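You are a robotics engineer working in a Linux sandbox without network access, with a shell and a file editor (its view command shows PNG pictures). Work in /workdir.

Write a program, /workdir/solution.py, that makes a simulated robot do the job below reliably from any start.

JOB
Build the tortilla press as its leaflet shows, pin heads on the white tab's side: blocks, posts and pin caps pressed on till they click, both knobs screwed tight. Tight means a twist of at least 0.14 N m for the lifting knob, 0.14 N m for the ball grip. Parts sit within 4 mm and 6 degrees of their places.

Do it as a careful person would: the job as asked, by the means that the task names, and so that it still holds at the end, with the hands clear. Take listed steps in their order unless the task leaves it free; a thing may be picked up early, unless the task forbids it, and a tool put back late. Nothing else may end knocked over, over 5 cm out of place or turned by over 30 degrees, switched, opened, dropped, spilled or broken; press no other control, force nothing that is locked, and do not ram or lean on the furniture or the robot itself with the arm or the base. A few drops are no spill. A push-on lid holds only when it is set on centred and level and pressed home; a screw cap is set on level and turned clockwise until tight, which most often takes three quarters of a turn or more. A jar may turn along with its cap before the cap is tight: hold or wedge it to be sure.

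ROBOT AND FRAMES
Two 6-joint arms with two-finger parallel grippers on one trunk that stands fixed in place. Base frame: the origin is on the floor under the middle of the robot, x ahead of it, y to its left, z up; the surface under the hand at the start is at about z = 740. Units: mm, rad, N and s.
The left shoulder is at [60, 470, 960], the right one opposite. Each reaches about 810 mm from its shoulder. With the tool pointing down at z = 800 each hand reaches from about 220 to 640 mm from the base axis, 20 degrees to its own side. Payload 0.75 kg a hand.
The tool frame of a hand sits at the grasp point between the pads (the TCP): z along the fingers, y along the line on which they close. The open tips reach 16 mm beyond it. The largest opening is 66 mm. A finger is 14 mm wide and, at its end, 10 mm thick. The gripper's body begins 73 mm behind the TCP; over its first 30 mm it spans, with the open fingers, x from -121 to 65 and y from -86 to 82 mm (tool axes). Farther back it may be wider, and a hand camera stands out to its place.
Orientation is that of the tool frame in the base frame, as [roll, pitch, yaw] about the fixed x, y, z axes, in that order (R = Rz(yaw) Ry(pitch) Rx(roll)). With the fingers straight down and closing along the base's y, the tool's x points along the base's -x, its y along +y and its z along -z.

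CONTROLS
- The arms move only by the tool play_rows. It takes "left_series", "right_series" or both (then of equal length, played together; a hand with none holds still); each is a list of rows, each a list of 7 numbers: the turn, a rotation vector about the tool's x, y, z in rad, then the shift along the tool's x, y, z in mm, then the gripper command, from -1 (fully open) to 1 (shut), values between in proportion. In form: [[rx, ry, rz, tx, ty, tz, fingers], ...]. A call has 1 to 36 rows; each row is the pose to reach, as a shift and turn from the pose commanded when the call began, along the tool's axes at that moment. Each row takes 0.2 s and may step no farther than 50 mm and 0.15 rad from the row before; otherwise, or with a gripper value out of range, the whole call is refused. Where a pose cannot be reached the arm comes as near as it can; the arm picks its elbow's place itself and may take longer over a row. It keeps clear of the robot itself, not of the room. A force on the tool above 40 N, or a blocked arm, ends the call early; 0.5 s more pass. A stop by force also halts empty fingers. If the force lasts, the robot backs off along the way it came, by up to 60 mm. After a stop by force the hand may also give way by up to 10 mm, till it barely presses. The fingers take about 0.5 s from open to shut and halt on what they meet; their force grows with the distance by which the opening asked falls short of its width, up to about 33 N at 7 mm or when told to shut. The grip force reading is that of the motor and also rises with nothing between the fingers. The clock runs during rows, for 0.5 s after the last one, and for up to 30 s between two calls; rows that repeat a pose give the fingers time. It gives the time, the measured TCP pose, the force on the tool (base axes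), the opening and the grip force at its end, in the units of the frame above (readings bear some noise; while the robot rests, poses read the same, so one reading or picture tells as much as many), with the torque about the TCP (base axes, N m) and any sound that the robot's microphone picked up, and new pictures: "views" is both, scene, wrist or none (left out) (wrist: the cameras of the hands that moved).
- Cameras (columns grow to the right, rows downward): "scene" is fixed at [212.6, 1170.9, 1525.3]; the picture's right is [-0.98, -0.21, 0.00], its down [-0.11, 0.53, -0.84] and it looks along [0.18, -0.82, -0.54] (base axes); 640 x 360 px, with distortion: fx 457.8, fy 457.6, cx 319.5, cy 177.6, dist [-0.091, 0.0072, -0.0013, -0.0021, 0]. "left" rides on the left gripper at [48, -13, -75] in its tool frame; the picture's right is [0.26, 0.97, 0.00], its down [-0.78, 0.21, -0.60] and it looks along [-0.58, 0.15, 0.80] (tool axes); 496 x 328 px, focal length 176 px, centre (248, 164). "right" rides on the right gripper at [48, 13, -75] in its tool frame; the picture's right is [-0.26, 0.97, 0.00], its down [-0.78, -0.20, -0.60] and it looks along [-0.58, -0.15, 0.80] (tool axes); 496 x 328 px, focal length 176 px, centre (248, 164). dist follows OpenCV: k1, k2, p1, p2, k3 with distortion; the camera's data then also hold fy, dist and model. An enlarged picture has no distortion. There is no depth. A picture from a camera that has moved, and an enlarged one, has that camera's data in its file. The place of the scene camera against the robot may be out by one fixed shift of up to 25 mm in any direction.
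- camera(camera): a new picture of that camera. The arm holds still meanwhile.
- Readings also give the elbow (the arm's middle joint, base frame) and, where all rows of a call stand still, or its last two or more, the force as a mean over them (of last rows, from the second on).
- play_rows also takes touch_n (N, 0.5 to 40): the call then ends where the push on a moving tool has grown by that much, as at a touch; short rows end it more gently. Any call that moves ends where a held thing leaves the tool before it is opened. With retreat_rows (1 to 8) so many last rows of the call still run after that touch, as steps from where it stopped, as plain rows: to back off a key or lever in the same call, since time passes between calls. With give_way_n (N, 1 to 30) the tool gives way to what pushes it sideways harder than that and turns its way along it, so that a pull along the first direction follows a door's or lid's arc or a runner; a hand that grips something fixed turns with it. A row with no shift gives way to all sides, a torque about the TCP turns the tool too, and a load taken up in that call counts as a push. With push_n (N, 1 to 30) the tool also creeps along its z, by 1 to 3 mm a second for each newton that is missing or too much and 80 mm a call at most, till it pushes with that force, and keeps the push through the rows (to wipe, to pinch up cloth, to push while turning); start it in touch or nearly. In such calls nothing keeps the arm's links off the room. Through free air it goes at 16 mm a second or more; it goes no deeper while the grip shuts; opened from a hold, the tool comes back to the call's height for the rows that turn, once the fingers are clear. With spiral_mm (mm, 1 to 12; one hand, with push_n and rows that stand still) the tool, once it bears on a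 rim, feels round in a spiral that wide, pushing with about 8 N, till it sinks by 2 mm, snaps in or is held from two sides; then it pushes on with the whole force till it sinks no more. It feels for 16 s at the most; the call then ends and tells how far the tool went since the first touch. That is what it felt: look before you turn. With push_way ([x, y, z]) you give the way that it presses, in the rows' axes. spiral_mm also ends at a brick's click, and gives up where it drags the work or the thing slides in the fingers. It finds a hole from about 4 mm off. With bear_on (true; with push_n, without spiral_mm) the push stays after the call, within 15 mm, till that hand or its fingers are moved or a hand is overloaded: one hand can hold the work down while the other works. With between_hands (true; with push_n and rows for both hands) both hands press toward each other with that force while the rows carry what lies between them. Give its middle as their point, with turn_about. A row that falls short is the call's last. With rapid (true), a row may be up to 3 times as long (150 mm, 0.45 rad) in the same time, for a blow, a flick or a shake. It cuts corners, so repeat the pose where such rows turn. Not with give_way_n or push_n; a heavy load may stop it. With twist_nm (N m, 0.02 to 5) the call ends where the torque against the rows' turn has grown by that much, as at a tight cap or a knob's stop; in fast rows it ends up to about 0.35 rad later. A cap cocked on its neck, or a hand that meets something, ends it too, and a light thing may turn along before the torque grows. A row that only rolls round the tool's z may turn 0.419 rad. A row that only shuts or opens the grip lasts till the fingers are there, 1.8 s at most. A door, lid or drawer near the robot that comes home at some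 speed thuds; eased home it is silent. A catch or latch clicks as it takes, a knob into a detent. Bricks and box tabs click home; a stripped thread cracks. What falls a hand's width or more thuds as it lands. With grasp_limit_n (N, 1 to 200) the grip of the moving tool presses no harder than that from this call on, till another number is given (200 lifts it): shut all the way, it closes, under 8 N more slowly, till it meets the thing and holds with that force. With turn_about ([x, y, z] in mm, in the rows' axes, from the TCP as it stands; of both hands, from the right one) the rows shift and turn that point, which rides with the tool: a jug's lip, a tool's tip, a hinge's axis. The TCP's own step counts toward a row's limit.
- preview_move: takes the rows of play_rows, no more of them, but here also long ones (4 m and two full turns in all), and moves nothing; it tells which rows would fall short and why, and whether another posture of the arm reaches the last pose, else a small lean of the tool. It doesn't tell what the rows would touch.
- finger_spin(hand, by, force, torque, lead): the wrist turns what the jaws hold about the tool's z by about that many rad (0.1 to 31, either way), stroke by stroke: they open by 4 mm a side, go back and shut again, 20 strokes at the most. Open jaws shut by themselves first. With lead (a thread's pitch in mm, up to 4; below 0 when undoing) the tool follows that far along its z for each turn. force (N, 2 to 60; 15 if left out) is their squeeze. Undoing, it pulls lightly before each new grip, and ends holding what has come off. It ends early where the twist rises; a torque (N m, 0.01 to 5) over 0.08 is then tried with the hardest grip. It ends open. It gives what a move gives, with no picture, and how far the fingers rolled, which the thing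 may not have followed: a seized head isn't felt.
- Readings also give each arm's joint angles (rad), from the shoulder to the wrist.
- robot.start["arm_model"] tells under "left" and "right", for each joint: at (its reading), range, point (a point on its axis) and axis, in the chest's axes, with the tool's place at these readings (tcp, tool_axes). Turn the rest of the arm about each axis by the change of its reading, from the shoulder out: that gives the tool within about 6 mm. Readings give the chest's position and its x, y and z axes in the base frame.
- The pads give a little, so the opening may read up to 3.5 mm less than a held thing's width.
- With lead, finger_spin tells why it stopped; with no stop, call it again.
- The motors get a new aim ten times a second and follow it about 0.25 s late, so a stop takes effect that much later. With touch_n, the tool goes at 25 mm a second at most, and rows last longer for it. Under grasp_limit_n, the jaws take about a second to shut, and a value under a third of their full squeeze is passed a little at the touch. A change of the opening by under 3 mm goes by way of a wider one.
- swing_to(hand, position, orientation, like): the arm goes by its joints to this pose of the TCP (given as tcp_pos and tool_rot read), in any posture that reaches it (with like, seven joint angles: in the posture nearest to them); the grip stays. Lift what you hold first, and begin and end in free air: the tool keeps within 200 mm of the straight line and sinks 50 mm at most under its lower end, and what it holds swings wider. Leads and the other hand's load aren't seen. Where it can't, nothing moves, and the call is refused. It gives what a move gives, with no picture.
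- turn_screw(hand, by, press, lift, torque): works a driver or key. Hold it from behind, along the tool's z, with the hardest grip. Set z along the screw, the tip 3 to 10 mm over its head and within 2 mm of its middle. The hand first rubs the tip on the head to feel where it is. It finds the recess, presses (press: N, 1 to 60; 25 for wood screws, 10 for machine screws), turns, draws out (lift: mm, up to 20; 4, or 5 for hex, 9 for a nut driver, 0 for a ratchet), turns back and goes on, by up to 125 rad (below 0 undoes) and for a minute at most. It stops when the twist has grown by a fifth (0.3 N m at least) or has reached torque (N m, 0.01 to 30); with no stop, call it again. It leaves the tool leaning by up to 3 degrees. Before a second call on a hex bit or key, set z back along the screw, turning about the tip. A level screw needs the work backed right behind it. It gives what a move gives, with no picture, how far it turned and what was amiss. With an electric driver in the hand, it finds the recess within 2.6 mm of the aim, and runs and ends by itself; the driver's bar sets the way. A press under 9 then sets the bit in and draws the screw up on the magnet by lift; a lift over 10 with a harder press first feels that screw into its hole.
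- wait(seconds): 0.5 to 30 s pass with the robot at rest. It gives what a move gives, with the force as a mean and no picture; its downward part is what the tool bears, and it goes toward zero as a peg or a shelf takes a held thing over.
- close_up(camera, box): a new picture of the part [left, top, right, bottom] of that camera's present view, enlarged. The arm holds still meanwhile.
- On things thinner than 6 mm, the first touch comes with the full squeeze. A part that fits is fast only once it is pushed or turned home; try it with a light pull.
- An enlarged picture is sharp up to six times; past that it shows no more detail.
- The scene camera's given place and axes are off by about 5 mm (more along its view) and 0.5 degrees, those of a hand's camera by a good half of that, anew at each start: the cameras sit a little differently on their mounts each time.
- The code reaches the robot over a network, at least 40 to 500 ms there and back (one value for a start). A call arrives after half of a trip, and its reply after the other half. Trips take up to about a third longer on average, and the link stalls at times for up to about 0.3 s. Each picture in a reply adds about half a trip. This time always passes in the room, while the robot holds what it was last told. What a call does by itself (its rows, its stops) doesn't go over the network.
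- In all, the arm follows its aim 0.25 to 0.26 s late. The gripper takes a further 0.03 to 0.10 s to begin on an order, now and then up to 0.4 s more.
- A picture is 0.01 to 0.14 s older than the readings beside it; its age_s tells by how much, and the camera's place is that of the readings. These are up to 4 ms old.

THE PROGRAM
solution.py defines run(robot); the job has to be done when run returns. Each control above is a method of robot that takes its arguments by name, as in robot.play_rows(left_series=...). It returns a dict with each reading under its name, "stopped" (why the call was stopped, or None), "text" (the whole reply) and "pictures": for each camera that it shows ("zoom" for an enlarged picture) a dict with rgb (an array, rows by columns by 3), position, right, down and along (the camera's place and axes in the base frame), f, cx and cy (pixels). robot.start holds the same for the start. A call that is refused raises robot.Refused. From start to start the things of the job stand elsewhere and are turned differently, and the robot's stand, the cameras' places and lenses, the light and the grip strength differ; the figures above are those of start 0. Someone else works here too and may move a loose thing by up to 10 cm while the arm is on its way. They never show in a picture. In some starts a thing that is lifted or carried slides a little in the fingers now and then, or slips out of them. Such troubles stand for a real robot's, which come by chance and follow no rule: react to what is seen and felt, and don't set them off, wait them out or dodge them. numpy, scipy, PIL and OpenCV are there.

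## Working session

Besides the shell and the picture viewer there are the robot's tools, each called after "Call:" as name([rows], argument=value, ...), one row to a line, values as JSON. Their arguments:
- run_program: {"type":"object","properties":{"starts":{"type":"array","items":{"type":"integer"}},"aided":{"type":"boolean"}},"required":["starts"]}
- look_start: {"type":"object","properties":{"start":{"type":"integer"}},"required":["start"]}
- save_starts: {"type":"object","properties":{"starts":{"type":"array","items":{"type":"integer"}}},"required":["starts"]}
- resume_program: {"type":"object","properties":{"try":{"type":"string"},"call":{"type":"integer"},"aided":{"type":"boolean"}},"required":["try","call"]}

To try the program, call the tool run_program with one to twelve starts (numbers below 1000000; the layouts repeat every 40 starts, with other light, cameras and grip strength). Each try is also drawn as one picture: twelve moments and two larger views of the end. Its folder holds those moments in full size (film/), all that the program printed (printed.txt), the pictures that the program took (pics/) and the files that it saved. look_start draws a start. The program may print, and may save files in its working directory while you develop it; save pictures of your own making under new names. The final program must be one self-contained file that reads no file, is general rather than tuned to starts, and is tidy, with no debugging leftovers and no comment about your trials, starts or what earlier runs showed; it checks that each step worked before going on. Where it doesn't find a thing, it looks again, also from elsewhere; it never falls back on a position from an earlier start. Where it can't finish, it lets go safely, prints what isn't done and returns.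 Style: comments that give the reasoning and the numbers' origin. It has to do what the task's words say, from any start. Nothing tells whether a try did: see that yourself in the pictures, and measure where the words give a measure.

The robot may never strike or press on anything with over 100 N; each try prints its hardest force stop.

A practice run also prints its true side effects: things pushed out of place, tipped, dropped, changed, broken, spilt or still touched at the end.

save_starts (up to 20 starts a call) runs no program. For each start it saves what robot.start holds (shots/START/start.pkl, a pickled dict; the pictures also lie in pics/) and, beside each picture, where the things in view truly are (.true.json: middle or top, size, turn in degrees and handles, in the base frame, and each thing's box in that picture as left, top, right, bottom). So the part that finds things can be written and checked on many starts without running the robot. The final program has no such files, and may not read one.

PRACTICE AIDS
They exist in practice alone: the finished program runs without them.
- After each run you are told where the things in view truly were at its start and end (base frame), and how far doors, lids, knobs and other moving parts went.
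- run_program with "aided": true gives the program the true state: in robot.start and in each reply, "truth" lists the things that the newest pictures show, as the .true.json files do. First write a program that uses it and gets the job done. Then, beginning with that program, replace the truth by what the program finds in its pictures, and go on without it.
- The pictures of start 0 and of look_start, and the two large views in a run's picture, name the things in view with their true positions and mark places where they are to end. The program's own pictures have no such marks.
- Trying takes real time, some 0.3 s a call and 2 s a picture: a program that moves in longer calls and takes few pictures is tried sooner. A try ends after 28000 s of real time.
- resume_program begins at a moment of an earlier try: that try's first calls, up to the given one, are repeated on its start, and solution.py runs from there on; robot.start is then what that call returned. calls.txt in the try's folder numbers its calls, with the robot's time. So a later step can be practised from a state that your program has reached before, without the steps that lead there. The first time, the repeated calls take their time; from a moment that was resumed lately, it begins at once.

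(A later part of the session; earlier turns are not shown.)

```bash
cd /workdir; cat src/i_find.py; cat dev/harness.py
```

```text
# ----------------------------------------------------------------------------------------------
# Finding things anywhere on the table
# ----------------------------------------------------------------------------------------------
# The kit, from large to small: what is found hides its colours from the search for the next.
KIT = ["base", "plate", "disc", "rest", "lever", "post", "post", "block", "block", "ball", "knob"]
# The rest has a groove for each pin and a hollow for each cap.
ON_REST = [("long pin", (-51, -33, 18)), ("short pin", (-17, -33, 18)), ("cap", (17, -7.5, 17)), ("cap", (51, -7.5, 17))]
# Where the cameras are aimed, from the table's corner. A picture shows a band of about 250 x 600 mm.
STATIONS = [(100, 140), (320, 140), (320, 360), (320, 630), (100, 630), (135, 360)]


class Ground:
    """The colours that a camera sees, drawn as a map of the table's plane with 1 mm to a cell.
    Beyond it lie the floor and the neighbouring kit."""
    SIZE = (532, 788)

    def __init__(self, arm, pictures):
        self.eye, self.corner = arm.eye[:3, 3], arm.corner.copy()
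        cells = np.stack(np.mgrid[:self.SIZE[0], :self.SIZE[1]], -1) + self.corner
        seen = apply(inv(arm.eye), np.dstack([cells, np.full(self.SIZE, TABLE)]))
        self.open, self.looks = np.zeros(self.SIZE, bool), {look: np.zeros(self.SIZE, np.float32) for look in LOOKS}
        for picture in pictures:
            pixels = picture.project(seen)
            inside = picture.inside(pixels) & (seen[..., 2] > 0)
            self.open |= inside
            for look, image in self.looks.items():
                image[inside] = picture.sample(picture.looks(look), pixels)[inside]
        # The fingers are grown by 4 mm, since their shape is only known well near the tips.
        coarse = apply(arm.mount.value, seen[::4, ::4].reshape(-1, 3))
        hidden = Shape(finger_pieces(arm.gap), margin=4).hides(coarse, arm.mount.value[:3, 3])
        self.open &= ~np.kron(hidden.reshape(seen[::4, ::4].shape[:2]), np.ones((4, 4), bool))

    def shadows(self, shape, pose):
        """The outline of each piece on the map (as column, row) and its colour, the lowest first."""
        found = []
        for piece in shape.pieces:
            corners = apply(pose, piece.corners)
            flat = self.eye + (corners - self.eye) * (self.eye[2] - TABLE) / (self.eye[2] - corners[:, 2:])
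            outline = cv2.convexHull(np.float32(flat[:, :2] - self.corner))[:, 0, ::-1]
            found.append((corners[:, 2].max(), outline, piece.radius, piece.colour or "steel"))
        return [entry[1:] for entry in sorted(found, key=lambda entry: entry[0])]

    def evidence(self, look, things):
        """From -1 to 1: how far each cell speaks for a new piece of that look. A part may have
        fallen onto the press, so that only takes away its own colours."""
        taken = np.uint8(~self.open)
        for thing in things:
            for outline, _, colour in self.shadows(thing.shape, thing.pose):
                if thing.root.kind != "base" or set(LOOKS[colour]) & set(LOOKS[look]) or look == "wood":
                    cv2.fillConvexPoly(taken, np.int32(outline), 1)
        return (2 * self.looks[look] - 1) * (cv2.dilate(taken, np.ones((7, 7))) == 0)

    def stands(self, cell, lay, shape, things):
        """Where a thing stands whose middle shows at a cell: on the press's plate or deck, or on the table."""
        middle, sight = apply(lay, shape.middle), np.r_[cell + self.corner, TABLE] - self.eye
        for level in (FEET + DECK + 20, FEET + DECK, 0):
            point = self.eye + sight * (middle[2] + level - self.eye[2]) / sight[2]
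            under = np.array([[*point[:2], TABLE + level - 3]])
            if not level or shape.reach < 120 and any(thing.shape.distance(apply(inv(thing.pose), under)) < 0 for thing in things
                                                      if thing.kind in ("base", "plate")):
                return point - middle

    def proposals(self, shape, lays, period, things):
        """Places where a shape covers its own colours and has others round it, the best first, each
        with the poses that suit it. The outline is tried in all turns round the thickest patches of
        its colour. The score is 1.5 at best; a part that is half hidden still gets 0.55."""
        cell = int(np.clip(shape.reach / 20, 1, 4))
        half, slack = int((1.6 * shape.reach + 8) / cell), int((0.4 * shape.reach + 10) / cell)
        main, maps = shape.pieces[0].colour or "steel", {}
        for look in {piece.colour or "steel" for piece in shape.pieces}:
            small = cv2.resize(self.evidence(look, things), None, fx=1 / cell, fy=1 / cell, interpolation=cv2.INTER_AREA)
            maps[look] = np.pad(small, half + slack)
        heat = cv2.GaussianBlur(np.maximum(maps[main], 0), (0, 0), 0.4 * shape.reach / cell)
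        heat, found = np.ascontiguousarray(heat[half + slack:-half - slack, half + slack:-half - slack]), []
        for _ in range(6):
            row, column = np.unravel_index(np.argmax(heat), heat.shape)
            if heat[row, column] < 0.04:
                break
            cv2.circle(heat, (int(column), int(row)), int(1.5 * slack), 0, -1)
            seed, size = cell * np.array([row, column]), 2 * (half + slack) + 1
            for lay in lays:
                place, tries = self.stands(seed, lay, shape, things), []
                upright = abs(lay[2, 2]) > 0.9
                for yaw in np.arange(0, period if upright else 2 * np.pi, min(10 / shape.reach, 0.3)):
                    pose = moved(turn(yaw * Z) @ lay, place)
                    score = sum(cv2.matchTemplate(maps[look][row:row + size, column:column + size], weights, cv2.TM_CCORR)
                                for look, weights in self.template(shape, pose, seed, cell, half, main).items())
                    best = np.unravel_index(np.argmax(score), score.shape)
                    scale = 1 - (apply(pose, shape.middle)[2] - TABLE) / (self.eye[2] - TABLE)
                    tries.append((score[best], moved(pose, np.r_[scale * cell * (np.array(best) - slack), 0])))
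                found += [entry for entry in tries if entry[0] > 0.55]
        places = []
        for _, pose in sorted(found, key=lambda entry: -entry[0]):
            poses = next((poses for poses in places
                          if np.linalg.norm(apply(pose, shape.middle) - apply(poses[0], shape.middle)) < shape.reach / 2), None)
            if poses is None:
                places.append([pose])
            elif all(np.linalg.norm(rotvec(inv(other) @ pose)) > (0.5 if period <= np.pi else 1.0) for other in poses):
                poses.append(pose)
        return places

    def template(self, shape, pose, seed, cell, half, main):
        """Weights by look: they add up to 1 inside the outline, and to -0.5 in a band round it."""
        labels, looks = np.zeros((2 * half + 1,) * 2, np.uint8), [None, main]
        for outline, radius, colour in self.shadows(shape, pose):
            looks += [colour] * (colour not in looks)
            outline = np.int32(16 * ((outline - seed[::-1]) / cell + half))
            cv2.fillConvexPoly(labels, outline, looks.index(colour), shift=4)
        band = (cv2.dilate(labels, np.ones((2 * (5 // cell) + 3,) * 2)) > 0) & (labels == 0)
        weights = {look: np.float32((labels == k) / np.count_nonzero(labels)) for k, look in enumerate(looks) if k}
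        weights[main] -= np.float32(band / (2 * band.sum()))
        return weights


class Finder:
    def __init__(self, world):
        self.world = world
        self.missing = [Thing(world.belief, kind, np.eye(4), np.eye(6)) for kind in KIT]
        self.riders = [Thing(world.belief, kind, shift(*place) @ ACROSS, spread_of([0.7, 0.7, 1.5], [1.5, 1, 0.1]))
                       for kind, place in ON_REST]
        for part in self.riders:
            part.holder = self.missing[KIT.index("rest")]
        self.base, self.ready, self.hints = self.missing[0], [], {}

    def survey(self):
        """The base is large and its edges are straight, so it tells each camera how it is tilted.
        That comes first; then the table's edges can be measured, and the small parts placed."""
        world, (left, right) = self.world, self.world.arms
        for y in (130, 280, -20):
            if self.base in self.missing and world.overlook((390, y, TABLE), 330, [left]):
                self.get_ready(left)
                self.find_corner(left)
                self.scan(left, [self.base])
        if self.base in self.missing:
            raise Trouble("the base can't be found")
        if right not in self.ready:
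            self.find_corner(left)
            self.scan(left, self.missing)
            world.overlook((*world.corner + (110, 170), TABLE), 330, [right])
            self.get_ready(right)
            world.see(right, self.base)
            self.scan(right, self.missing)
            self.find_corner(right, axes=[1])
        self.search()

    def get_ready(self, arm):
        if arm not in self.ready:
            arm.tint = table_tint(arm.shoot().rgb)
            self.world.find_fingers(arm)
            self.ready.append(arm)

    def find_corner(self, arm, axes=(0, 1)):
        """The table's corner is where the quarter plane begins that holds most of the table's colour
        and least of others. The parts hide much of the table, so other colours count for less."""
        picture, cells = arm.shoot(), np.stack(np.mgrid[560:120:-3, 400:-420:-3], -1)
        seen = apply(inv(arm.eye), np.dstack([cells, np.full(cells.shape[:2], TABLE)]))
        pixels = picture.project(seen)
        votes = (picture.sample(picture.looks("table"), pixels) - 0.25) * picture.inside(pixels) * (seen[..., 2] > 0)
        votes *= picture.sample(picture.looks("black"), pixels) < 0.5
        best = np.argmax(votes.cumsum(0).cumsum(1))
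        self.world.corner[list(axes)] = cells.reshape(-1, 2)[best, list(axes)]

    def lose(self, thing):
        """A thing is not where it was; it takes along what rides on it."""
        thing.ride_on(None)
        self.riders += [part for part in self.world.things if part.root is thing and part is not thing]
        self.world.things = [other for other in self.world.things if other.root is not thing]
        self.missing.append(thing)
        self.hints[thing] = thing.middle

    def search(self, fallen=False):
        """Looks for all that is missing: where it was last or nearly seen, then all over the table,
        then from other sides, and at last for parts that lie askew."""
        world = self.world
        for count, (heading, step) in enumerate([(0, 0), (50, 45), (-50, -45)]):
            places = [(self.hints[thing][:2], 260, heading + more)
                      for thing in self.missing if thing in self.hints for more in (0, 90)]
            places += [(world.corner + station + (step / 2, step), 330, heading) for station in STATIONS]
            for place, distance, turned in places:
                arm = self.missing and world.overlook((*place, TABLE), distance, world.arms, turned)
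                if arm:
                    self.scan(arm, self.missing, fallen or count > 0, count > 1)
        if self.missing:
            raise Trouble("can't find the " + ", ".join(thing.kind for thing in self.missing))

    def outfit(self, thing):
        """A thing's shape with all that rides on it."""
        shape = thing.shape
        for part in self.riders:
            if part.root is thing:
                shape = shape.joined(part.shape, inv(thing.pose) @ part.pose)
        return shape

    def scan(self, arm, things, fallen=False, leaning=False):
        """Looks for some things from where the hand is."""
        pictures = [arm.enlarge(np.array([left * arm.lens.width, 0]), 0.5) for left in (0, 0.25, 0.5)] if things else []
        ground, failed = None, set()
        for thing in list(things):
            if thing.kind in failed:
                continue
            # Each find tells more of where the camera is, so the map is drawn anew.
            ground, shape = ground or Ground(arm, pictures), self.outfit(thing)
            period = 0.01 if thing.kind in ROUND else np.pi if thing.kind in ("block", "post") else 2 * np.pi
            places = ground.proposals(shape, LAYS[thing.kind][:None if fallen else 1], period, self.world.things)
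            if any(self.confirm(arm, thing, shape, poses[:6 if fallen else 3], leaning) for poses in places[:3]):
                ground = None
            else:
                failed.add(thing.kind)

    def confirm(self, arm, thing, shape, poses, leaning):
        """Takes a close look at one place, where a thing may lie in any of these poses. Colours
        hardly tell one end from the other, so its dowels, stud or tab have to. A plain box needs
        more support, since the floor's boards and the leaflet's lines give it some."""
        world, guesses, middle = self.world, [], shift(*shape.middle)

        def put(pose, shifts):
            thing.place.reset(pose, 0 * np.eye(6))
            thing.loosen([shifts, shifts, 6 if leaning else 0.5], [10, 10, 6] if leaning else [0.3, 0.3, 5])

        for pose in poses:
            put(pose, 4)
            guesses.append((pose, world.expect(arm, thing)[2]))
        k, fit = world.best_of(arm, thing, shape, arm.shoot(apply(poses[0], shape.corners), 14), guesses)
        plain, pose = thing.kind in ("block", "post"), arm.eye @ fit.pose
        if fit.support < least_support(thing.kind) or (apply(pose, shape.middle)[:2] < world.corner + 3).any():
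            return False
        self.hints[thing] = apply(pose, shape.pieces[0].middle)
        if fit.support < 0.68 if plain else fit.details < 0.35 and thing.kind not in ROUND:
            return False
        # It lies flat on what it lies on; what the picture says otherwise is an error of the arm.
        step = difference(poses[k] @ middle, pose @ middle)
        level = frame(rot(step[5] * Z) @ poses[k][:3, :3], apply(poses[k], shape.middle) + step[:3] * [1, 1, 0])
        put(level @ inv(middle), 15)
        riders = [part for part in self.riders if part.root is thing]
        world.things += [thing] + riders
        if not world.see(arm, thing, start=pose):
            del world.things[-1 - len(riders):]
            return False
        self.missing.remove(thing)
        self.riders = [part for part in self.riders if part not in riders]
        return True
"""Development harness: loads src/ as module prog, traces it, and keeps checkpoints."""
import sys,os,types,time,pickle,glob,functools,traceback
sys.path[:0]=['/workdir/dev','/workdir']
import numpy as np, cv2, load
cv2.setNumThreads(1)
np.set_printoptions(precision=2,suppress=True,linewidth=220)
P=types.ModuleType('prog'); sys.modules['prog']=P; load.load(P.__dict__)
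S=types.SimpleNamespace(n=0,clock=0,log=None,truth={},now=[],world=None,depth=0,fits=[],t0=time.time())
def log(*a):
    if S.log is None: S.log=open('trace.txt','w',buffering=1)
    print(f'{S.n:4d} {S.clock:6.1f} '+' '*S.depth+' '.join(str(x) for x in a),file=S.log)
class Proxy:
    def __init__(s,robot): s.r=robot; s.start=robot.start; s.Refused=robot.Refused; s.take(robot.start)
    def take(s,r):
        S.clock=r.get('clock',S.clock)
        if r.get('truth'):
            S.now=r['truth']
            held=[a.held.kind for a in S.world.arms if a.held] if S.world else []
            for t in r['truth']:
                key=t['name'],tuple(t['centre']); old=S.truth.get(key)
                if S.world and t['name'] in NAMES and NAMES[t['name']] not in held and (old is None and any(k[0]==key[0] for k in S.truth) or old and old['tilt']!=t['tilt']):
                    log('   truth',NAMES[t['name']],t['centre'],t['yaw'],t['tilt'],t['foot_top_z'])
                S.truth[key]=t
    def __getattr__(s,name):
        f=getattr(s.r,name)
        def call(**k):
            S.n+=1; r=f(**k); s.take(r)
            extra=[l for l in r['text'].split('\n') if l and not l.startswith(('left_','right_','clock','chest','truth','left joints allow','right joints allow'))] if 'clock' in r else []
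            if extra or name not in('play_rows','close_up'): log('  >',name,{a:b for a,b in k.items() if 'series' not in a},' | '.join(extra)[:400])
            return r
        return call
def overlay(pic,shape,poses,blockers):
    im=pic.rgb.copy()
    for pose,col in zip(poses,[(255,0,255),(0,255,0)]):
        o=P.Outline(pic,shape,pose,blockers,spacing=4 if col[0]==0 else 9,most=1500)
        for (u,v) in o.pixels: cv2.circle(im,(int(u*16),int(v*16)),10,col,-1,cv2.LINE_AA,4)
    return im
def kind_of(shape): return next((k for k,v in P.SHAPES.items() if v is shape),None) or next((t.kind for t in S.world.things if t.shape is shape),'fingers')
def trace_fits():
    enl=P.Arm.enlarge
    def enl2(self,*a,**k):
        p=enl(self,*a,**k); p.n=S.n; p.tint=self.tint; p.side=self.side; return p
    P.Arm.enlarge=enl2
    init=P.Fit.__init__
    def init2(self,pictures,shape,guess,spread,blockers=(),*a,**k):
        init(self,pictures,shape,guess,spread,blockers,*a,**k); self.args=(pictures,shape,guess,spread,blockers); S.last=self
    P.Fit.__init__=init2
    def report(f,found,what):
        pics,shape,guess,spread,bl=f.args; kind=what.kind if what else 'fingers'; d=P.own_difference(guess,f.pose)
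        log(f'fit {kind} {found} sup {f.support:.2f} sur {f.surprise:.1f} det {f.details:.2f} n {f.count} d {d[:3].round(1)} {(d[3:]/P.DEG).round(1)} sd {np.sqrt(np.diag(f.spread))[:3]} {(np.sqrt(np.diag(f.spread))[3:]/P.DEG).round(1)}')
        os.makedirs('ov',exist_ok=True)
        for p in pics: cv2.imwrite(f'ov/{p.n:04d}_{kind.replace(" ","")}.jpg',overlay(p,shape,[guess,f.pose],bl)[...,::-1])
        S.fits.append(dict(kind=kind,pics=[(p.n,p.tint,p.side) for p in pics],guess=guess,pose=f.pose,spread=spread,found=found,support=f.support,gap=[a.gap for a in S.world.arms if a.side==pics[0].side][0],bl=[(kind_of(s),T) for s,T in bl[:1]]+[(kind_of(s),T) for s,T in bl[1:] if kind_of(s)!='fingers']))
    for name in ('see','find_fingers','best_of'):
        def wrap(f,name):
            def g(self,*a,**k):
                S.last=None; r=f(self,*a,**k); what=a[1] if len(a)>1 else None
                if name=='best_of': report(r[1],f'best {r[0]}/{len(a[4])}',what)
                elif S.last: report(S.last,'ok' if r else 'FAIL',what)
                return r
            return g
        setattr(P.World,name,wrap(getattr(P.World,name),name))
def short(x):
    if isinstance(x,P.Arm): return x.side
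    if isinstance(x,P.Thing): return f'{x.kind}{x.place.slot.start//6}'
    if isinstance(x,np.ndarray) and x.shape==(4,4): return f'{x[:3,3].round(1)}z{x[:3,2].round(2)}'
    if isinstance(x,(float,np.floating)): return f'{x:.2f}'
    if isinstance(x,(list,tuple)): return '('+' '.join(short(v) for v in x[:4])+')'
    if isinstance(x,(int,str,bool,np.bool_,np.ndarray)) or x is None: return str(x)
    return type(x).__name__
def trace(cls,*names):
    for name in names:
        if not hasattr(cls,name): continue
        def wrap(f,name):
            def g(self,*a,**k):
                log(name,short(self) if isinstance(self,P.Arm) else '',*map(short,a),*[f'{x}={short(y)}' for x,y in k.items()]); S.depth+=1
                try: r=f(self,*a,**k)
                except Exception as e: log('!!',repr(e)[:200],'' if isinstance(e,P.Trouble) else traceback.format_exc(limit=-3)); raise
                finally: S.depth-=1
                if r is not None and r is not True: log(' =',short(r))
                return r
            return g
        setattr(cls,name,wrap(getattr(cls,name),name))
def trace_close_in():
    f=P.Arm.close_in; m=P.Arm.miss
    def miss(self,*a):
        r=m(self,*a); S.misses.append(r); return r
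    def g(self,goal,*a,**k):
        S.misses=[]; r=f(self,goal,*a,**k)
        log('close_in',self.side,short(goal),r,' '.join(f'{np.linalg.norm(np.cross(x[:3],a[0])):.1f}/{x[:3]@a[0]:.1f}/{np.linalg.norm(x[3:])/P.DEG:.1f}' for x in S.misses),S.misses[-1][:3].round(1) if S.misses else '','trim',(self.trims[self.ways,range(6)]*1000).round(0),'F',self.force); return r
    S.misses=[]; P.Arm.miss=miss; P.Arm.close_in=g
NAMES={'press base':'base','hinge block':'block','lever post':'post','pressing disc':'disc','top plate':'plate','press lever':'lever','long pin':'long pin','short pin':'short pin','pin cap':'cap','lifting knob':'knob','ball grip':'ball','pin rest':'rest'}
def true_pose(t):
    kind=NAMES[t['name']]; s=P.SHAPES[kind]; R=P.rot(t['yaw']*P.DEG*P.Z); c=np.array(t['centre'],float)
    if t['tilt']>45: R=R@P.rot(np.pi/2*P.X)
    lo=np.min([p.low for p in s.pieces],0); hi=np.max([p.high for p in s.pieces],0)
    T=P.frame(R,c-R@((lo+hi)/2))
    if t['tilt']<3 and t['foot_top_z'][0]<742: T[2,3]=742 if kind=='base' else 740
    return kind,T
def cheat(J,start):
    """things from the saved truth of this start"""
    import json
    d={}; w,F=J.world,J.finder
    for c in ('scene','left','right'):
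        for t in json.load(open(f'/workdir/shots/{start}/pics/000_{c}.true.json'))['things']: d[t['name'],tuple(t['centre'])]=t
    d.update(S.truth)
    for t in d.values():
        if t['name'] in NAMES and NAMES[t['name']] in P.KIT:
            kind,T=true_pose(t); thing=next(x for x in F.missing if x.kind==kind); F.missing.remove(thing); w.things.append(thing)
            thing.place.reset(T,P.carried(P.spread_of([2,2,.4],[.2,.2,2]),P.frame(T[:3,:3])))
    w.things+=F.riders; F.riders=[]; assert not F.missing,[x.kind for x in F.missing]
def start_no(): return int(os.getcwd().rsplit('start',1)[1].split('_')[0])
def finish():
    pickle.dump(S.fits,open('fits.pkl','wb')); pickle.dump(getattr(S,'moves',[]),open('moves.pkl','wb')); print('calls',S.n,'clock',S.clock,'real',round(time.time()-S.t0),'cpu',round(time.process_time()))
def checkpoint(obj,name=''):
    w=S.world; r=w.link.robot; rep=w.link.reply; w.link.robot=None; w.link.reply=None
    pickle.dump(obj,open(f'ck_{S.n}.pkl','wb')); w.link.robot=r; w.link.reply=rep; log('== checkpoint',S.n,name)
def restore(robot,run,n):
    obj=pickle.load(open(f'/workdir/runs/{run}/ck_{n}.pkl','rb')); w=S.world=getattr(obj,'world',obj)
    w.link.robot=Proxy(robot); w.link.reply=robot.start; S.n=n; return obj
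def snap(arm,name,points=None,margin=30):
    p=arm.shoot(points,margin); os.makedirs('ov',exist_ok=True); cv2.imwrite(f'ov/{S.n:04d}_{name}.jpg',p.rgb[...,::-1]); return p
def truth(*kinds):
    return [(NAMES[t['name']],t['centre'],t['yaw'],t['tilt'],t['foot_top_z'],{k:v for k,v in t.items() if k not in('name','centre','yaw','tilt','foot_top_z','size','box')}) for t in S.now if NAMES.get(t['name']) in kinds]
def state(arm):
    c=arm.angles(arm.command); f=arm.angles(arm.felt_command); r=arm.link.reply
    return f"F {arm.force.round(1)} inst {r[arm.side+'_wrist_force']} T {r[arm.side+'_torque']} cmd-q-sag {((c-arm.q-P.Posture(arm,arm.q).sag())*1000).round(0)} felt-cmd {((f-c)*1000).round(0)} gap {arm.gap}"
def off(f):
    return f'miss {f.miss().round(1)} turn {(P.own_difference(f.host.pose@f.seat,f.part.pose)[3:]/P.DEG).round(1)}'
def trace_all():
    trace_fits(); trace_close_in(); trace(P.World,'travel','overlook'); trace(P.Hands,'grasp','let_go','set_down','enter','line_up','true_up','reach','screw','withdraw'); trace(P.Job,'thread','push_home','slide_press','slide_true','recover','look_again','review','press_again')
    trace(P.Finder,'search','lose'); trace(P.Planner,'stroke','slide')
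    S.moves=[]; play=P.Arm.play
    def play2(self,poses,**k):
        q0=self.q; c=self.angles(np.array([self.command]+self.rows(poses))); r=play(self,poses,**k)
        S.moves.append(dict(n=S.n,side=self.side,q0=q0,q=self.q,cmd=c,load=self.load and self.load.kind,ok=r,opt=k,F=self.force,strain=self.strain,by=sys._getframe(1).f_code.co_name)); return r
    P.Arm.play=play2
    g=P.Arm.glide
    def glide(self,goal,*a,**k):
        r=g(self,goal,*a,**k); f=self.fitting
        log('glide',self.side,short(goal),'left',P.difference(self.pose,goal)[:3].round(1),'F',self.force,off(f) if f and f.part is self.held else ''); return r
    P.Arm.glide=glide
    lp=P.Link.play
    def lplay(self,moves,**k):
        r=lp(self,moves,**k); by=[x.name for x in traceback.extract_stack()]
        if len(moves)>1: log('both',[(a.side,a.force,a.pose[:3,3].round(1)) for a in moves],*[off(a.fitting) for a in moves if a.held])
        elif 'tighten' in by or 'roll' in by:
            a=next(iter(moves)); log('roll q6',round(a.q[5],3),'cmd',round(a.angles(a.command)[5],3),'twist',round(a.twist,2),'gap',a.gap,'z',a.pose[2,3].round(1),'F',a.force)
        return r
    P.Link.play=lplay
    lv=P.Hands.leave
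    def leave(self,f,*a,**k): lv(self,f,*a,**k); log('left',f.part.kind,off(f),truth(f.part.kind,'base'))
    P.Hands.leave=leave
    sf=P.Arm.set_fingers
    def set_fingers(self,o,*a,**k): sf(self,o,*a,**k); log('fingers',self.side,round(o,1),'gap',self.gap)
    P.Arm.set_fingers=set_fingers
    pl=P.Planner.plan
    def plan(self,part,*a,**k):
        t=time.process_time(); r0=pl(self,part,*a,**k); r=r0[1:]; lean=lambda h:round(np.arccos(min(1,-(h.pose@h.grip.pose)[2,2]))/P.DEG)
        if np.isinf(r0[0]): log('plan',short(part),'inf'); return r0
        log('plan',short(part),f'{r0[0]:.1f}',r[0].arm.side,'width',r[0].grip.width,'slant'*(r[0].grip is not r[0].grip.square),f'{r[0].cost:.1f}/{lean(r[0])} > {r[1].cost:.1f}/{lean(r[1])}',short(r[1].pose),r[2],f'cpu {time.process_time()-t:.1f}'); return r0
    P.Planner.plan=plan
    for name in ('survey','upright','disc','plate','pin','knob','lever','cap','finish'):
        def wrap(f,name):
            def g(self,*a):
                log('#### step',name,*a)
                try: f(self,*a)
                except Exception as e: log('#### TROUBLE',repr(e),' < '.join(f'{x.name}:{x.lineno}' for x in traceback.extract_tb(e.__traceback__)[::-1] if 'src' in x.filename)); raise
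                if name=='survey': log('corner',self.world.corner); errors()
            return g
        setattr(P.Job,name,wrap(getattr(P.Job,name),name))
    ji=P.Job.__init__
    def jinit(self,r): ji(self,r); S.job=self; S.world=self.world
    P.Job.__init__=jinit
    cf=P.Finder.confirm
    def confirm(self,arm,thing,*a):
        r=cf(self,arm,thing,*a)
        if r: log('FOUND',thing.kind,thing.middle.round(1),short(thing.pose),'yaw',round(P.yaw_of(thing.pose)/P.DEG,1))
        return r
    P.Finder.confirm=confirm
def errors():
    for t in S.world.things:
        c=[true_pose(x)[1] for x in S.truth.values() if NAMES.get(x['name'])==t.kind]
        if c and t.holder is None:
            T=min(c,key=lambda T:np.linalg.norm(T[:3,3]-t.pose[:3,3])); log('  error',t.kind,(t.pose[:3,3]-T[:3,3]).round(1),round(P.wrap(P.yaw_of(t.pose)-P.yaw_of(T),np.pi)/P.DEG,1))
```

```bash
cd /workdir; cat tr.sh; cat dev/mock.py dev/ed.py dev/load.py dev/an53.py; cat solution.py; for s in 0 2 3 5 8 12 14 18; do echo == $s; grep '####' runs/030_start$s/trace.txt | cut -c1-150 | grep TROUBLE; tail -2 runs/030_start$s/printed.txt | cut -c1-200; done
```

```text
#!/bin/bash
# compact trace: tr.sh run first last  (F=1: all fits)
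awk -v a=${2:-0} -v b=${3:-99999} '$1>=a && $1<=b' runs/$1/trace.txt | { if [ -z "$F" ]; then grep -Ev "fit .* ok sup .* sur [0-2]\.|  = |pick |line_up|let_go|fetch |leave "; else cat; fi; } | sed -E 's/^ *([0-9]+) +[0-9.]+ /\1 /; s/ sd \[.*//; s/ trim \[[^]]*\]//; s/\]z\[[^]]*\]/]/g; s/ True//; s/ +/ /g; s/\[ /[/g; s/ \]/]/g; s/\. / /g; s/\.\]/]/g; s/\.0([],])/\1/g; s/, \{\}//g; s/, /,/g' | cut -c1-${W:-200}
"""A kinematic stand-in for the robot, with perfect sight: finds slips of the pen and planning failures."""
import sys; sys.path.insert(0,'/workdir/dev')
from harness import *
from prog import *
from scipy.spatial.transform import Rotation
class Refused(Exception): pass
class Mock:
    Refused=Refused
    def __init__(s,n): s.start=pickle.load(open(f'/workdir/shots/{n}/start.pkl','rb')); s.r={k:v for k,v in s.start.items() if k!='pictures'}; s.cmd={}; s.done=set(); s.turned=0; s.width=0
    def play_rows(s,**k):
        r=dict(s.r,text='',stopped=None)
        for a in S.world.arms:
            rows=k.get(a.side+'_series')
            if not rows: continue
            assert len(rows)<=36; R=np.array([[0]*6+[0]]+rows)
            T=[nudged(a.command,np.r_[x[3:6],x[:3]]) for x in R]
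            for A,B in zip(T,T[1:]):
                d=own_difference(A,B); assert np.linalg.norm(d[:3])<=50 and (np.linalg.norm(d[3:])<=.15 or np.abs(d[:5]).max()<1e-4 and abs(d[5])<.419),d
            c=a.angles(T[-1]); q=c-a.sag(c); q=c-a.sag(q)-(2*a.ways-1)*Posture(a,q).friction(); t=Posture(a,q).tool
            for x in T:
                c=a.angles(x)
                if c[2]<.25 or abs(c[5])>3.1 or abs(c[3])>2.05 or c[4]>2.2: log('OUT OF REACH',a.side,x[:3,3],c); break
            r[a.side+'_tcp_pos']=t[:3,3]; r[a.side+'_tool_rot']=Rotation.from_matrix(t[:3,:3]).as_euler('xyz')
            names=[x.name for x in traceback.extract_stack()]
            r[a.side+'_finger_gap']=a.opening if a.opening else (S.take.grip.width-.5 if a.held or 'grasp' in names or 'screw' in names else 0)
            r[a.side+'_torque']=[0,0,0]; r[a.side+'_wrist_force']=[0,0,0]
            if 'screw' in names:
                if 'twist_nm' in k: s.turned+=abs(R[-1][2])
                if s.turned>19: r[a.side+'_torque']=[0,0,.3]
            else: s.turned=0
            f=a.fitting
            if f and f.part not in s.done and a.held is f.part and (f.part.kind in('block','post') and f.short()<2 or sum('series' in x for x in k)==2): s.done.add(f.part); r['text']='heard: snap'
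        r['clock']=s.r['clock']+.2*len(next(v for x,v in k.items() if 'series' in x))+.6; s.r=r; return r
    def close_up(s,camera,box): return dict(pictures=dict(zoom=s.start['pictures'][camera]),text='')
if __name__=='__main__':
    World.see=lambda *a,**k:True; World.find_fingers=lambda *a:True
    def survey(J): cheat(J,n); a=J.world.arms[1]; a.tint=table_tint(a.shoot().rgb); J.finder.find_corner(a); print('corner',J.world.corner,'base',J.base.pose[:2,3]); J.surveyed=True
    Job.survey=survey; trace_all()
    g=Hands.straddle
    def straddle(self,part,take): S.take=take; return g(self,part,take)
    Hands.straddle=straddle
    os.makedirs('/tmp/mock',exist_ok=True)
    for n in map(int,sys.argv[1:]):
        S.truth={}; S.world=None; S.n=0; S.log=open(f'/tmp/mock/{n}.txt','w',buffering=1); t=time.time()
        try: run(Proxy(Mock(n))); print(n,S.n,round(S.clock),'cpu',round(time.time()-t),flush=True)
        except Exception: print(n); traceback.print_exc(limit=-5)
def sub(p,*pairs):
    p='/workdir/'+p; s=open(p).read()
    for a,b in zip(pairs[::2],pairs[1::2]):
        assert s.count(a)==1,(p,a,s.count(a)); s=s.replace(a,b)
    open(p,'w').write(s)
def cut(p,a,b,new):
    p='/workdir/'+p; s=open(p).read(); i=s.index(a); j=s.index(b,i+1) if b else len(s); open(p,'w').write(s[:i]+new+s[j:])
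"""Loads the source sections into one namespace, as the built program has them."""
import glob,os
def source(upto='z'):
    return '\n\n'.join(open(f).read() for f in sorted(glob.glob('/workdir/src/*.py')) if os.path.basename(f)[0]<=upto)
def load(ns,upto='z'):
    for f in sorted(glob.glob('/workdir/src/*.py')):
        if os.path.basename(f)[0]<=upto: exec(compile(open(f).read(),f,'exec'),ns)
from mock import *
def assembled(n,corner=None):
    S.truth={}; S.log=open('/dev/null','w'); J=Job(Proxy(Mock(n))); S.world=J.world; cheat(J,n); w=J.world
    a=w.arms[1]; a.tint=table_tint(a.shoot().rgb); J.finder.find_corner(a)
    for k,(kind,seat) in enumerate(UPRIGHT_SEATS):
        p=w.all(kind)[0]; w.things.remove(p); p.holder=J.base; p.place.reset(seat,0*np.eye(6)); J.uprights[k]=p
    J.mount()
    def put(kind,holder,seat): p=w.all(kind)[0]; p.holder=holder; p.place.reset(seat,0*np.eye(6)); return p
    put('disc',J.base,DISC_SEAT); pl=put('plate',J.base,PLATE_SEAT); put('lever',J.base,LEVER_SEAT); put('knob',pl,shift(*PLATE_STUD))
    for k in PIN_LENGTH: put(k,J.base,PIN_SEATS[k])
    return J
if __name__=='__main__':
    for n in range(20):
        J=assembled(n); w=J.world; print(n,'corner',w.corner,'base',J.base.pose[:2,3].round(),round(yaw_of(J.base.pose)/DEG),'rest',w.all('rest')[0].pose[:2,3].round(),'ball',w.all('ball')[0].pose[:2,3].round(),end=' ')
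        print([round(float(Capping(J.planner,J.fitted(k),J.loose('cap')[0]).costs(J.base.pose)),1) for k in PIN_LENGTH])
    J=assembled(0)
    for kind in PIN_LENGTH:
        C=Capping(J.planner,J.fitted(kind),J.loose('cap')[0]); sx=PIN_SEATS[kind][0,3]
        for yaw in (-120,-105,-90,-75,-60,-45,45,60,75,90,105,120):
            out=''
            for y in range(0,241,30):
                poses=np.array([frame(rot(yaw*DEG*Z),(x,y,742))@shift(-sx) for x in range(320,441,30)])
                c=C.costs(poses); out+=' '+'/'.join('--' if not np.isfinite(v) else f'{v:2.0f}' for v in c[[0,2,4]])+' '
            print(kind[:5],f'{yaw:4d}',out)
import sys; sys.path.insert(0,'/workdir/dev')
from harness import *
import prog
def run(robot):
    trace_all()
    try: prog.run(Proxy(robot))
    except BaseException: log(traceback.format_exc()); raise
    finally: finish()
== 0
 254  398.4 #### TROUBLE Trouble('the long pin is not where it was') spot:51 < straddle:68 < grasp:75 < pick:90 < fetch:138 < thread:257 < pin:247
 508  848.8 #### TROUBLE Trouble('the lever has slid in the fingers') check_load:122 < look_at:197 < true_up:244 < slide_true:239 < pin:246
 600 1003.8 #### TROUBLE Trouble('the base is not where it was') see_work:193 < look_at:196 < slide_press:354 < cap:360
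Not done: lay the disc in; lay the plate on; push the long pin in; screw the lifting knob tight; lay the lever between the posts; push the short pin in; cap the long pin; cap the short pin; screw the 
calls 1604 clock 2809.9 real 2562 cpu 678
== 2
 268  471.7 #### TROUBLE Trouble('the plate has slid in the fingers') check_load:122 < enter:230 < plate:213
 322  565.7 #### TROUBLE Trouble('the plate is not where it was') spot:51 < leave:258 < plate:215
 357  618.0 #### TROUBLE Trouble('the plate is not where it was') spot:51 < leave:258 < slide_true:240 < pin:246
 554 1068.4 #### TROUBLE Trouble('no hand can take the lever to its place') fetch:136 < bring:160 < lever:219
 558 1073.5 #### TROUBLE Trouble('no hand can take the lever to its place') fetch:136 < bring:160 < lever:219
 562 1078.5 #### TROUBLE Trouble('no hand can take the lever to its place') fetch:136 < bring:160 < lever:219
 566 1083.6 #### TROUBLE Trouble('no hand can take the lever to its place') fetch:136 < bring:160 < lever:219
 570 1088.5 #### TROUBLE Trouble('no hand can take the lever to its place') fetch:136 < bring:160 < lever:219
 574 1093.5 #### TROUBLE Trouble('no hand can take the lever to its place') fetch:136 < bring:160 < lever:219
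 578 1098.6 #### TROUBLE Trouble('no hand can take the lever to its place') fetch:136 < bring:160 < lever:219
 582 1103.6 #### TROUBLE Trouble('no hand can take the lever to its place') fetch:136 < bring:160 < lever:219
Not done: lay the lever between the posts; push the short pin in; cap the long pin; cap the short pin; screw the ball grip tight; set plate and lever straight
calls 583 clock 1110.6 real 955 cpu 53
== 3
 312  458.5 #### TROUBLE Trouble('the long pin is not where it was') spot:51 < straddle:68 < grasp:75 < pick:90 < fetch:138 < thread:257 < pin:247
 325  483.1 #### TROUBLE Trouble('the long pin is not where it was') spot:51 < straddle:68 < grasp:75 < pick:90 < fetch:138 < thread:257 < pin:247
 721 1156.7 #### TROUBLE Trouble('the base is not where it was') see_work:193 < leave:257 < slide_press:355 < cap:360
Not done: lay the disc in; lay the plate on; push the long pin in; screw the lifting knob tight; lay the lever between the posts; push the short pin in; cap the long pin; cap the short pin; screw the 
calls 1723 clock 2806.6 real 2678 cpu 677
== 5
 238  313.9 #### TROUBLE Trouble('the plate has slid in the fingers') check_load:122 < enter:230 < plate:213
 252  337.6 #### TROUBLE Trouble('the plate is not where it was') spot:51 < straddle:62 < grasp:75 < pick:90 < fetch:138 < bring:160 < plate:207
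 473  677.9 #### TROUBLE Trouble('the plate is not where it was') spot:51 < straddle:62 < grasp:75 < slide_true:237 < knob:303
 726 1124.2 #### TROUBLE Trouble('the base is not where it was') see_work:193 < look_at:196 < slide_press:354 < cap:360
Not done: lay the disc in; lay the plate on; push the long pin in; screw the lifting knob tight; lay the lever between the posts; push the short pin in; cap the long pin; cap the short pin; screw the 
calls 1730 clock 2730.0 real 2625 cpu 697
== 8
 250  311.6 #### TROUBLE Trouble('the plate has slid in the fingers') check_load:122 < look_at:197 < enter:236 < plate:213
 495  632.0 #### TROUBLE Trouble('the plate is not where it was') spot:51 < leave:258 < slide_true:240 < knob:303
 725 1006.1 #### TROUBLE Trouble("something is in the hand's way") close_in:253 < straddle:67 < grasp:75 < pick:90 < fetch:138 < thread:257 < pin:247
 834 1163.0 #### TROUBLE Trouble("something is in the hand's way") close_in:253 < reach:273 < cap:367
 872 1230.6 #### TROUBLE Trouble("something is in the hand's way") close_in:253 < reach:271 < cap:367
 910 1297.3 #### TROUBLE Trouble("something is in the hand's way") close_in:253 < reach:271 < cap:367
 968 1405.8 #### TROUBLE Trouble('the plate is not where it was') spot:51 < straddle:62 < grasp:75 < slide_press:342 < cap:360
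 994 1444.8 #### TROUBLE Trouble('the plate is not where it was') spot:51 < leave:258 < slide_press:355 < cap:360
The tortilla press is built.
calls 1260 clock 1851.0 real 1623 cpu 121
== 12
 120  191.4 #### TROUBLE Trouble('the block is not where it was') spot:51 < straddle:62 < grasp:75 < pick:90 < fetch:138 < bring:160 < upright:169
 262  451.2 #### TROUBLE Trouble('the plate is not where it was') spot:51 < leave:258 < plate:215
 472  906.9 #### TROUBLE Trouble('the fingers missed the knob') roll:289 < screw:319 < knob:317
 625 1166.8 #### TROUBLE Trouble('the lever is not where it was') spot:51 < straddle:62 < grasp:75 < slide_true:237 < pin:246
 791 1467.7 #### TROUBLE Trouble("something is in the hand's way") close_in:253 < straddle:69 < grasp:75 < pick:90 < fetch:138 < cap:362
 803 1489.7 #### TROUBLE Trouble("something is in the hand's way") close_in:253 < straddle:69 < grasp:75 < pick:90 < fetch:138 < cap:362
 816 1514.2 #### TROUBLE Trouble("something is in the hand's way") close_in:253 < straddle:69 < grasp:75 < pick:90 < fetch:138 < cap:362
 826 1533.0 #### TROUBLE Trouble("something is in the hand's way") close_in:253 < straddle:67 < grasp:75 < pick:90 < fetch:138 < cap:362
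 846 1569.2 #### TROUBLE Trouble("something is in the hand's way") close_in:253 < line_up:203 < cap:365
 876 1624.4 #### TROUBLE Trouble("something is in the hand's way") close_in:253 < line_up:203 < cap:365
 916 1700.9 #### TROUBLE Trouble("something is in the hand's way") close_in:253 < enter:221 < cap:370
 948 1762.3 #### TROUBLE Trouble("something is in the hand's way") close_in:253 < line_up:203 < cap:365
Not done: cap the long pin; cap the short pin; screw the ball grip tight; set plate and lever straight
calls 958 clock 1782.8 real 1494 cpu 95
== 14
Not done: screw the lifting knob tight; lay the lever between the posts; push the short pin in; cap the long pin; cap the short pin; screw the ball grip tight; set plate and lever straight
calls 671 clock 825.0 real 764 cpu 56
== 18
 581  907.5 #### TROUBLE ValueError('zero-size array to reduction operation minimum which has no identity') costs:394 < slide:306 < slide_press:334 < 
 587  912.7 #### TROUBLE ValueError('zero-size array to reduction operation minimum which has no identity') costs:394 < slide:306 < slide_press:334 < 
 593  917.9 #### TROUBLE ValueError('zero-size array to reduction operation minimum which has no identity') costs:394 < slide:306 < slide_press:334 < 
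 599  923.1 #### TROUBLE ValueError('zero-size array to reduction operation minimum which has no identity') costs:394 < slide:306 < slide_press:334 < 
 605  928.2 #### TROUBLE ValueError('zero-size array to reduction operation minimum which has no identity') costs:394 < slide:306 < slide_press:334 < 
 611  933.4 #### TROUBLE ValueError('zero-size array to reduction operation minimum which has no identity') costs:394 < slide:306 < slide_press:334 < 
 617  938.6 #### TROUBLE ValueError('zero-size array to reduction operation minimum which has no identity') costs:394 < slide:306 < slide_press:334 < 
 623  944.0 #### TROUBLE ValueError('zero-size array to reduction operation minimum which has no identity') costs:394 < slide:306 < slide_press:334 < 
Not done: cap the long pin; cap the short pin; screw the ball grip tight; set plate and lever straight
calls 624 clock 950.0 real 905 cpu 58
```

View /workdir/start0/pics/000_scene.png

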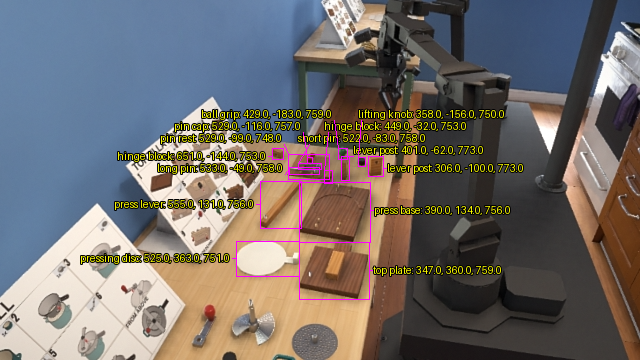

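```bash
cd /workdir; W=230 ./tr.sh 030_start12 775 850 | head -70; echo; W=230 ./tr.sh 030_start8 815 836
```

```text
775 truth cap [445,-186,761] 98.0 94 [749,772]
775 truth cap [447,-218,757] 96.0 87 [748,766]
775 truth rest [441,-168,748] -83.0 0 [740,757]
775 fingers right 0 gap 14.8
776 glide right [444.5 -189.6 801.1] left [0.3 0.6 1.2] F [4.8 4.9 -6.9] 
777 set_down right [497.4 29 748]
777 travel right [498 29.9 786.1]
781 close_in right [498.1 30 768.9] None 1.6/3.3/0.8 [-1.6 -0.1 -3.3] F [-7.9 -6.6 3.6]
782 glide right [498.1 30 759.9] left [-1.9 1.3 -2] F [-7.3 -6.5 4] 
783 truth cap [495,34,748] 161.0 90 [738,758]
783 fingers right 26.8 gap 26.8
784 glide right [500 28.3 815.9] left [-2 -1.8 -2.4] F [9.2 8.1 -5.6] 
785 plan cap21 2.8 left width 16 1.4/24 > 0.7/24 [410.9 132.7 774.1] cpu 0.3
785 grasp cap21 Hold
785 travel right [330 -440 1010]
786 travel left [506 37.6 817]
789 close_in left [505.2 38.7 780.6] None 1.2/2.1/0.8 [0.6 -1 -2.1] F [-8.7 6.6 2.8]
791 !! Trouble("something is in the hand's way") 
791 #### TROUBLE Trouble("something is in the hand's way") close_in:253 < straddle:69 < grasp:75 < pick:90 < fetch:138 < cap:362
791 recover 
791 withdraw left
792 glide left [502.5 41 836.2] left [1.9 -0.9 0] F [2.2 -1 -5.2] 
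792 withdraw right
792 search fallen=True
792 review 
792 overlook [364.64 44.02 814.67] 240 (left right)
792 travel left [359.1 56.8 972.9]
798 #### step cap long pin
798 slide_press 
798 slide base8 plate9 (Capping Capping Crowning)
798 plan cap21 2.7 left width 16 1.2/25 > 0.7/24 [410.6 132.8 774.1] cpu 0.2
798 plan cap21 2.7 left width 16 1.2/25 > 0.7/24 [410.6 132.8 774.1] cpu 0.2
798 grasp cap21 Hold
798 travel left [505.3 38.8 816.5]
801 close_in left [505.2 39 780.4] None 1.8/-2.5/0.3 [0.9 -1.6 2.5] F [-1 0.9 1.9]
803 !! Trouble("something is in the hand's way") 
803 #### TROUBLE Trouble("something is in the hand's way") close_in:253 < straddle:69 < grasp:75 < pick:90 < fetch:138 < cap:362
803 recover 
803 withdraw left
804 glide left [502.9 40.8 838] left [0 -1.1 -2.4] F [1.1 -0.7 -5.4] 
804 withdraw right
804 search fallen=True
804 review 
804 overlook [364.73 44.03 814.67] 240 (left right)
804 travel left [359.2 56.9 973]
810 #### step cap long pin
810 slide_press 
810 slide base8 plate9 (Capping Capping Crowning)
810 plan cap21 2.6 left width 16 1.2/25 > 0.7/24 [410.6 132.6 774.1] cpu 0.2
810 plan cap21 2.6 left width 16 1.2/25 > 0.7/24 [410.6 132.6 774.1] cpu 0.2
810 grasp cap21 Hold
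810 travel left [505.1 39.1 816.3]
813 close_in left [505.1 39.2 780.2] None 0.5/0.5/0.1 [0.4 -0.2 -0.5] F [-4.5 3.2 4.4]
816 !! Trouble("something is in the hand's way") 
816 #### TROUBLE Trouble("something is in the hand's way") close_in:253 < straddle:69 < grasp:75 < pick:90 < fetch:138 < cap:362
816 recover 
816 withdraw left
817 glide left [504.5 39.6 839.3] left [-0.2 -0.4 -3.6] F [3.5 -3.1 -4.7] 
817 withdraw right
817 search fallen=True
817 review 
817 overlook [364.81 43.75 814.68] 240 (left right)
817 travel left [359.3 56.6 973]
823 #### step cap long pin
823 slide_press 
823 slide base8 plate9 (Capping Capping Crowning)
823 plan cap21 2.6 left width 16 1.2/25 > 0.7/24 [410.6 132.6 774.1] cpu 0.2
823 plan cap21 2.6 left width 16 1.2/25 > 0.7/24 [410.6 132.6 774.1] cpu 0.2
823 grasp cap21 Hold
823 travel left [505 39.3 816.2]

816 > play_rows {} stops so far: 1,the hardest at 46 N
816 close_in right [407.8 -108.8 781] None 1.8/0.5/0.4 [1.5 0.9 -0.5] F [-7.2 -10.7 2.8]
818 > play_rows {} stops so far: 1,the hardest at 46 N
818 close_in right [407.8 -108.8 781] None 1.1/0.2/0.4 [-0.6 -0.9 -0.2] F [-4.1 -4.8 2.7]
819 > play_rows {} stops so far: 1,the hardest at 46 N
819 glide right [407.8 -108.8 762] left [0.4 0.4 -0.4] F [-6.6 -9.2 2.6] 
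820 > play_rows {'grasp_limit_n': 200} stops so far: 1,the hardest at 46 N
820 fingers right 0 gap 14.7
821 > play_rows {} stops so far: 1,the hardest at 46 N
821 glide right [407.8 -109 792.5] left [-0.6 0.8 0.2] F [1.8 0 -5.2] 
822 travel right [276 32.6 813]
823 > play_rows {} stops so far: 1,the hardest at 46 N
826 > play_rows {} stops so far: 1,the hardest at 46 N
826 close_in right [276.9 32.6 787.7] None 0.9/-0.5/0.3 [-0.5 -0.8 0.5] F [-3 -11.1 1.8]
828 reach Hold base8 [0 1 0] alone=False
828 travel left [423.9 32.4 815.4]
829 > play_rows {} stops so far: 1,the hardest at 46 N
831 > play_rows {} stops so far: 1,the hardest at 46 N
831 close_in left [423.9 32.6 785.4] None 1.3/1.9/0.4 [-2 -0.8 -1] F [5.6 -4.6 -5.4]
833 > play_rows {} stops so far: 1,the hardest at 46 N
834 > play_rows {} stops so far: 1,the hardest at 46 N
834 !! Trouble("something is in the hand's way") 
834 #### TROUBLE Trouble("something is in the hand's way") close_in:253 < reach:273 < cap:367
834 recover 
834 withdraw left
835 > play_rows {} stops so far: 1,the hardest at 46 N
835 glide left [418 33 845.4] left [1.9 0.4 2.2] F [2.8 -2.1 -5.3] 
835 withdraw right
836 > play_rows {} stops so far: 1,the hardest at 46 N
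836 glide right [274.9 34.8 786.8] left [-3.4 0.2 -0.2] F [-1.4 -7 1.5] miss [1.7 0.5 15.6] turn [-0.5 0.3 -0]
```

```bash
cd /workdir; F=1 W=200 ./tr.sh 030_start0 246 256; F=1 W=200 ./tr.sh 030_start3 304 326 | grep -E "fit|TROUB"; ls runs/030_start0/ov | awk '$1>="0246" && $1<"0258"'; ls runs/030_start3/ov | awk '$1>="0304" && $1<"0327"'
```

```text
246 glide right [311.6 -49.1 760.7] left [-0.4 -0.9 -0.4] F [1.3 1.5 1.6] 
246 let_go right room=12
247 truth long pin [355,-38,746] 100.0 93 [734,759]
247 fingers right 27.5 gap 27.6
248 glide right [310.9 -48.2 815.7] left [0.2 -0.8 0.7] F [1.2 0.4 -5.6] 
249 fit long pin ok sup 0.59 sur 1.9 det 0.56 n 174 d [-0.4 2.8 0.3] [0.6 -0.7 0.3]
249 plan long pin19 4.1 left width 17 1.2/2 > 1.5/0 [342 228.2 773.9] cpu 0.2
249 grasp long pin19 Hold
249 travel right [330 -440 1010]
250 travel left [314.6 -47.6 812.2]
252 fit long pin ok sup 0.45 sur 2.5 det 0.46 n 203 d [1.4 0.4 -2] [-0.7 0.6 0.1]
253 close_in left [313.9 -48.3 780.3] None 1.9/-3.6/0.8 [1.4 -1.4 3.6] F [-1.5 2.4 1.7]
254 fit long pin FAIL sup 0.40 sur 2.6 det 0.42 n 218 d [0.1 -1.4 -1.2] [-0.5 0 0.3]
254 !! Trouble('the long pin is not where it was') 
254 !! Trouble('the long pin is not where it was') 
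254 #### TROUBLE Trouble('the long pin is not where it was') spot:51 < straddle:68 < grasp:75 < pick:90 < fetch:138 < thread:257 < pin:247
254 recover 
254 withdraw left
255 glide left [312.2 -47 836.6] left [1.2 1.2 0.3] F [-0.2 -0.4 -4.9] 
255 withdraw right
255 look_again long pin19
255 overlook [357.6 -40.31 745.08] 179.66 (left right) 0
255 travel left [330 440 1010]
256 travel right [365.1 -54.6 848.7]
306 fit long pin ok sup 0.46 sur 0.9 det 0.48 n 170 d [-1.4 1.2 0.7] [0.2 1.5 0.1]
309 fit long pin ok sup 0.44 sur 1.3 det 0.41 n 203 d [0.9 -0.6 -1] [0.1 -0.2 0.1]
312 fit long pin FAIL sup 0.69 sur 5.9 det 0.68 n 216 d [0 0.4 0.3] [-0.1 -1.1 0.1]
312 #### TROUBLE Trouble('the long pin is not where it was') spot:51 < straddle:68 < grasp:75 < pick:90 < fetch:138 < thread:257 < pin:247
316 fit long pin ok sup 0.56 sur 0.6 det 0.54 n 154 d [-0.1 0.6 -0.1] [0.2 1.1 0.1]
319 fit base ok sup 0.84 sur 0.4 det 0.79 n 400 d [0.2 -0.1 -0.1] [-0 -0.1 0.1]
320 fit base ok sup 0.85 sur 0.7 det 0.80 n 400 d [-0 0 0.1] [-0 -0 0]
321 fit plate ok sup 0.76 sur 4.6 det 0.77 n 400 d [-0.1 0 -1.1] [-0 0 -0.1]
323 fit long pin ok sup 0.44 sur 2.4 det 0.43 n 200 d [0.5 1.2 0.3] [-0.1 -0.8 -0.5]
325 fit long pin FAIL sup 0.65 sur 7.0 det 0.65 n 217 d [-0 -0.6 0.3] [0 -1.3 0.2]
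325 #### TROUBLE Trouble('the long pin is not where it was') spot:51 < straddle:68 < grasp:75 < pick:90 < fetch:138 < thread:257 < pin:247
0249_longpin.jpg
0252_longpin.jpg
0254_longpin.jpg
0306_longpin.jpg
0309_longpin.jpg
0312_longpin.jpg
0316_longpin.jpg
0319_base.jpg
0320_base.jpg
0321_plate.jpg
0323_longpin.jpg
0325_longpin.jpg
```

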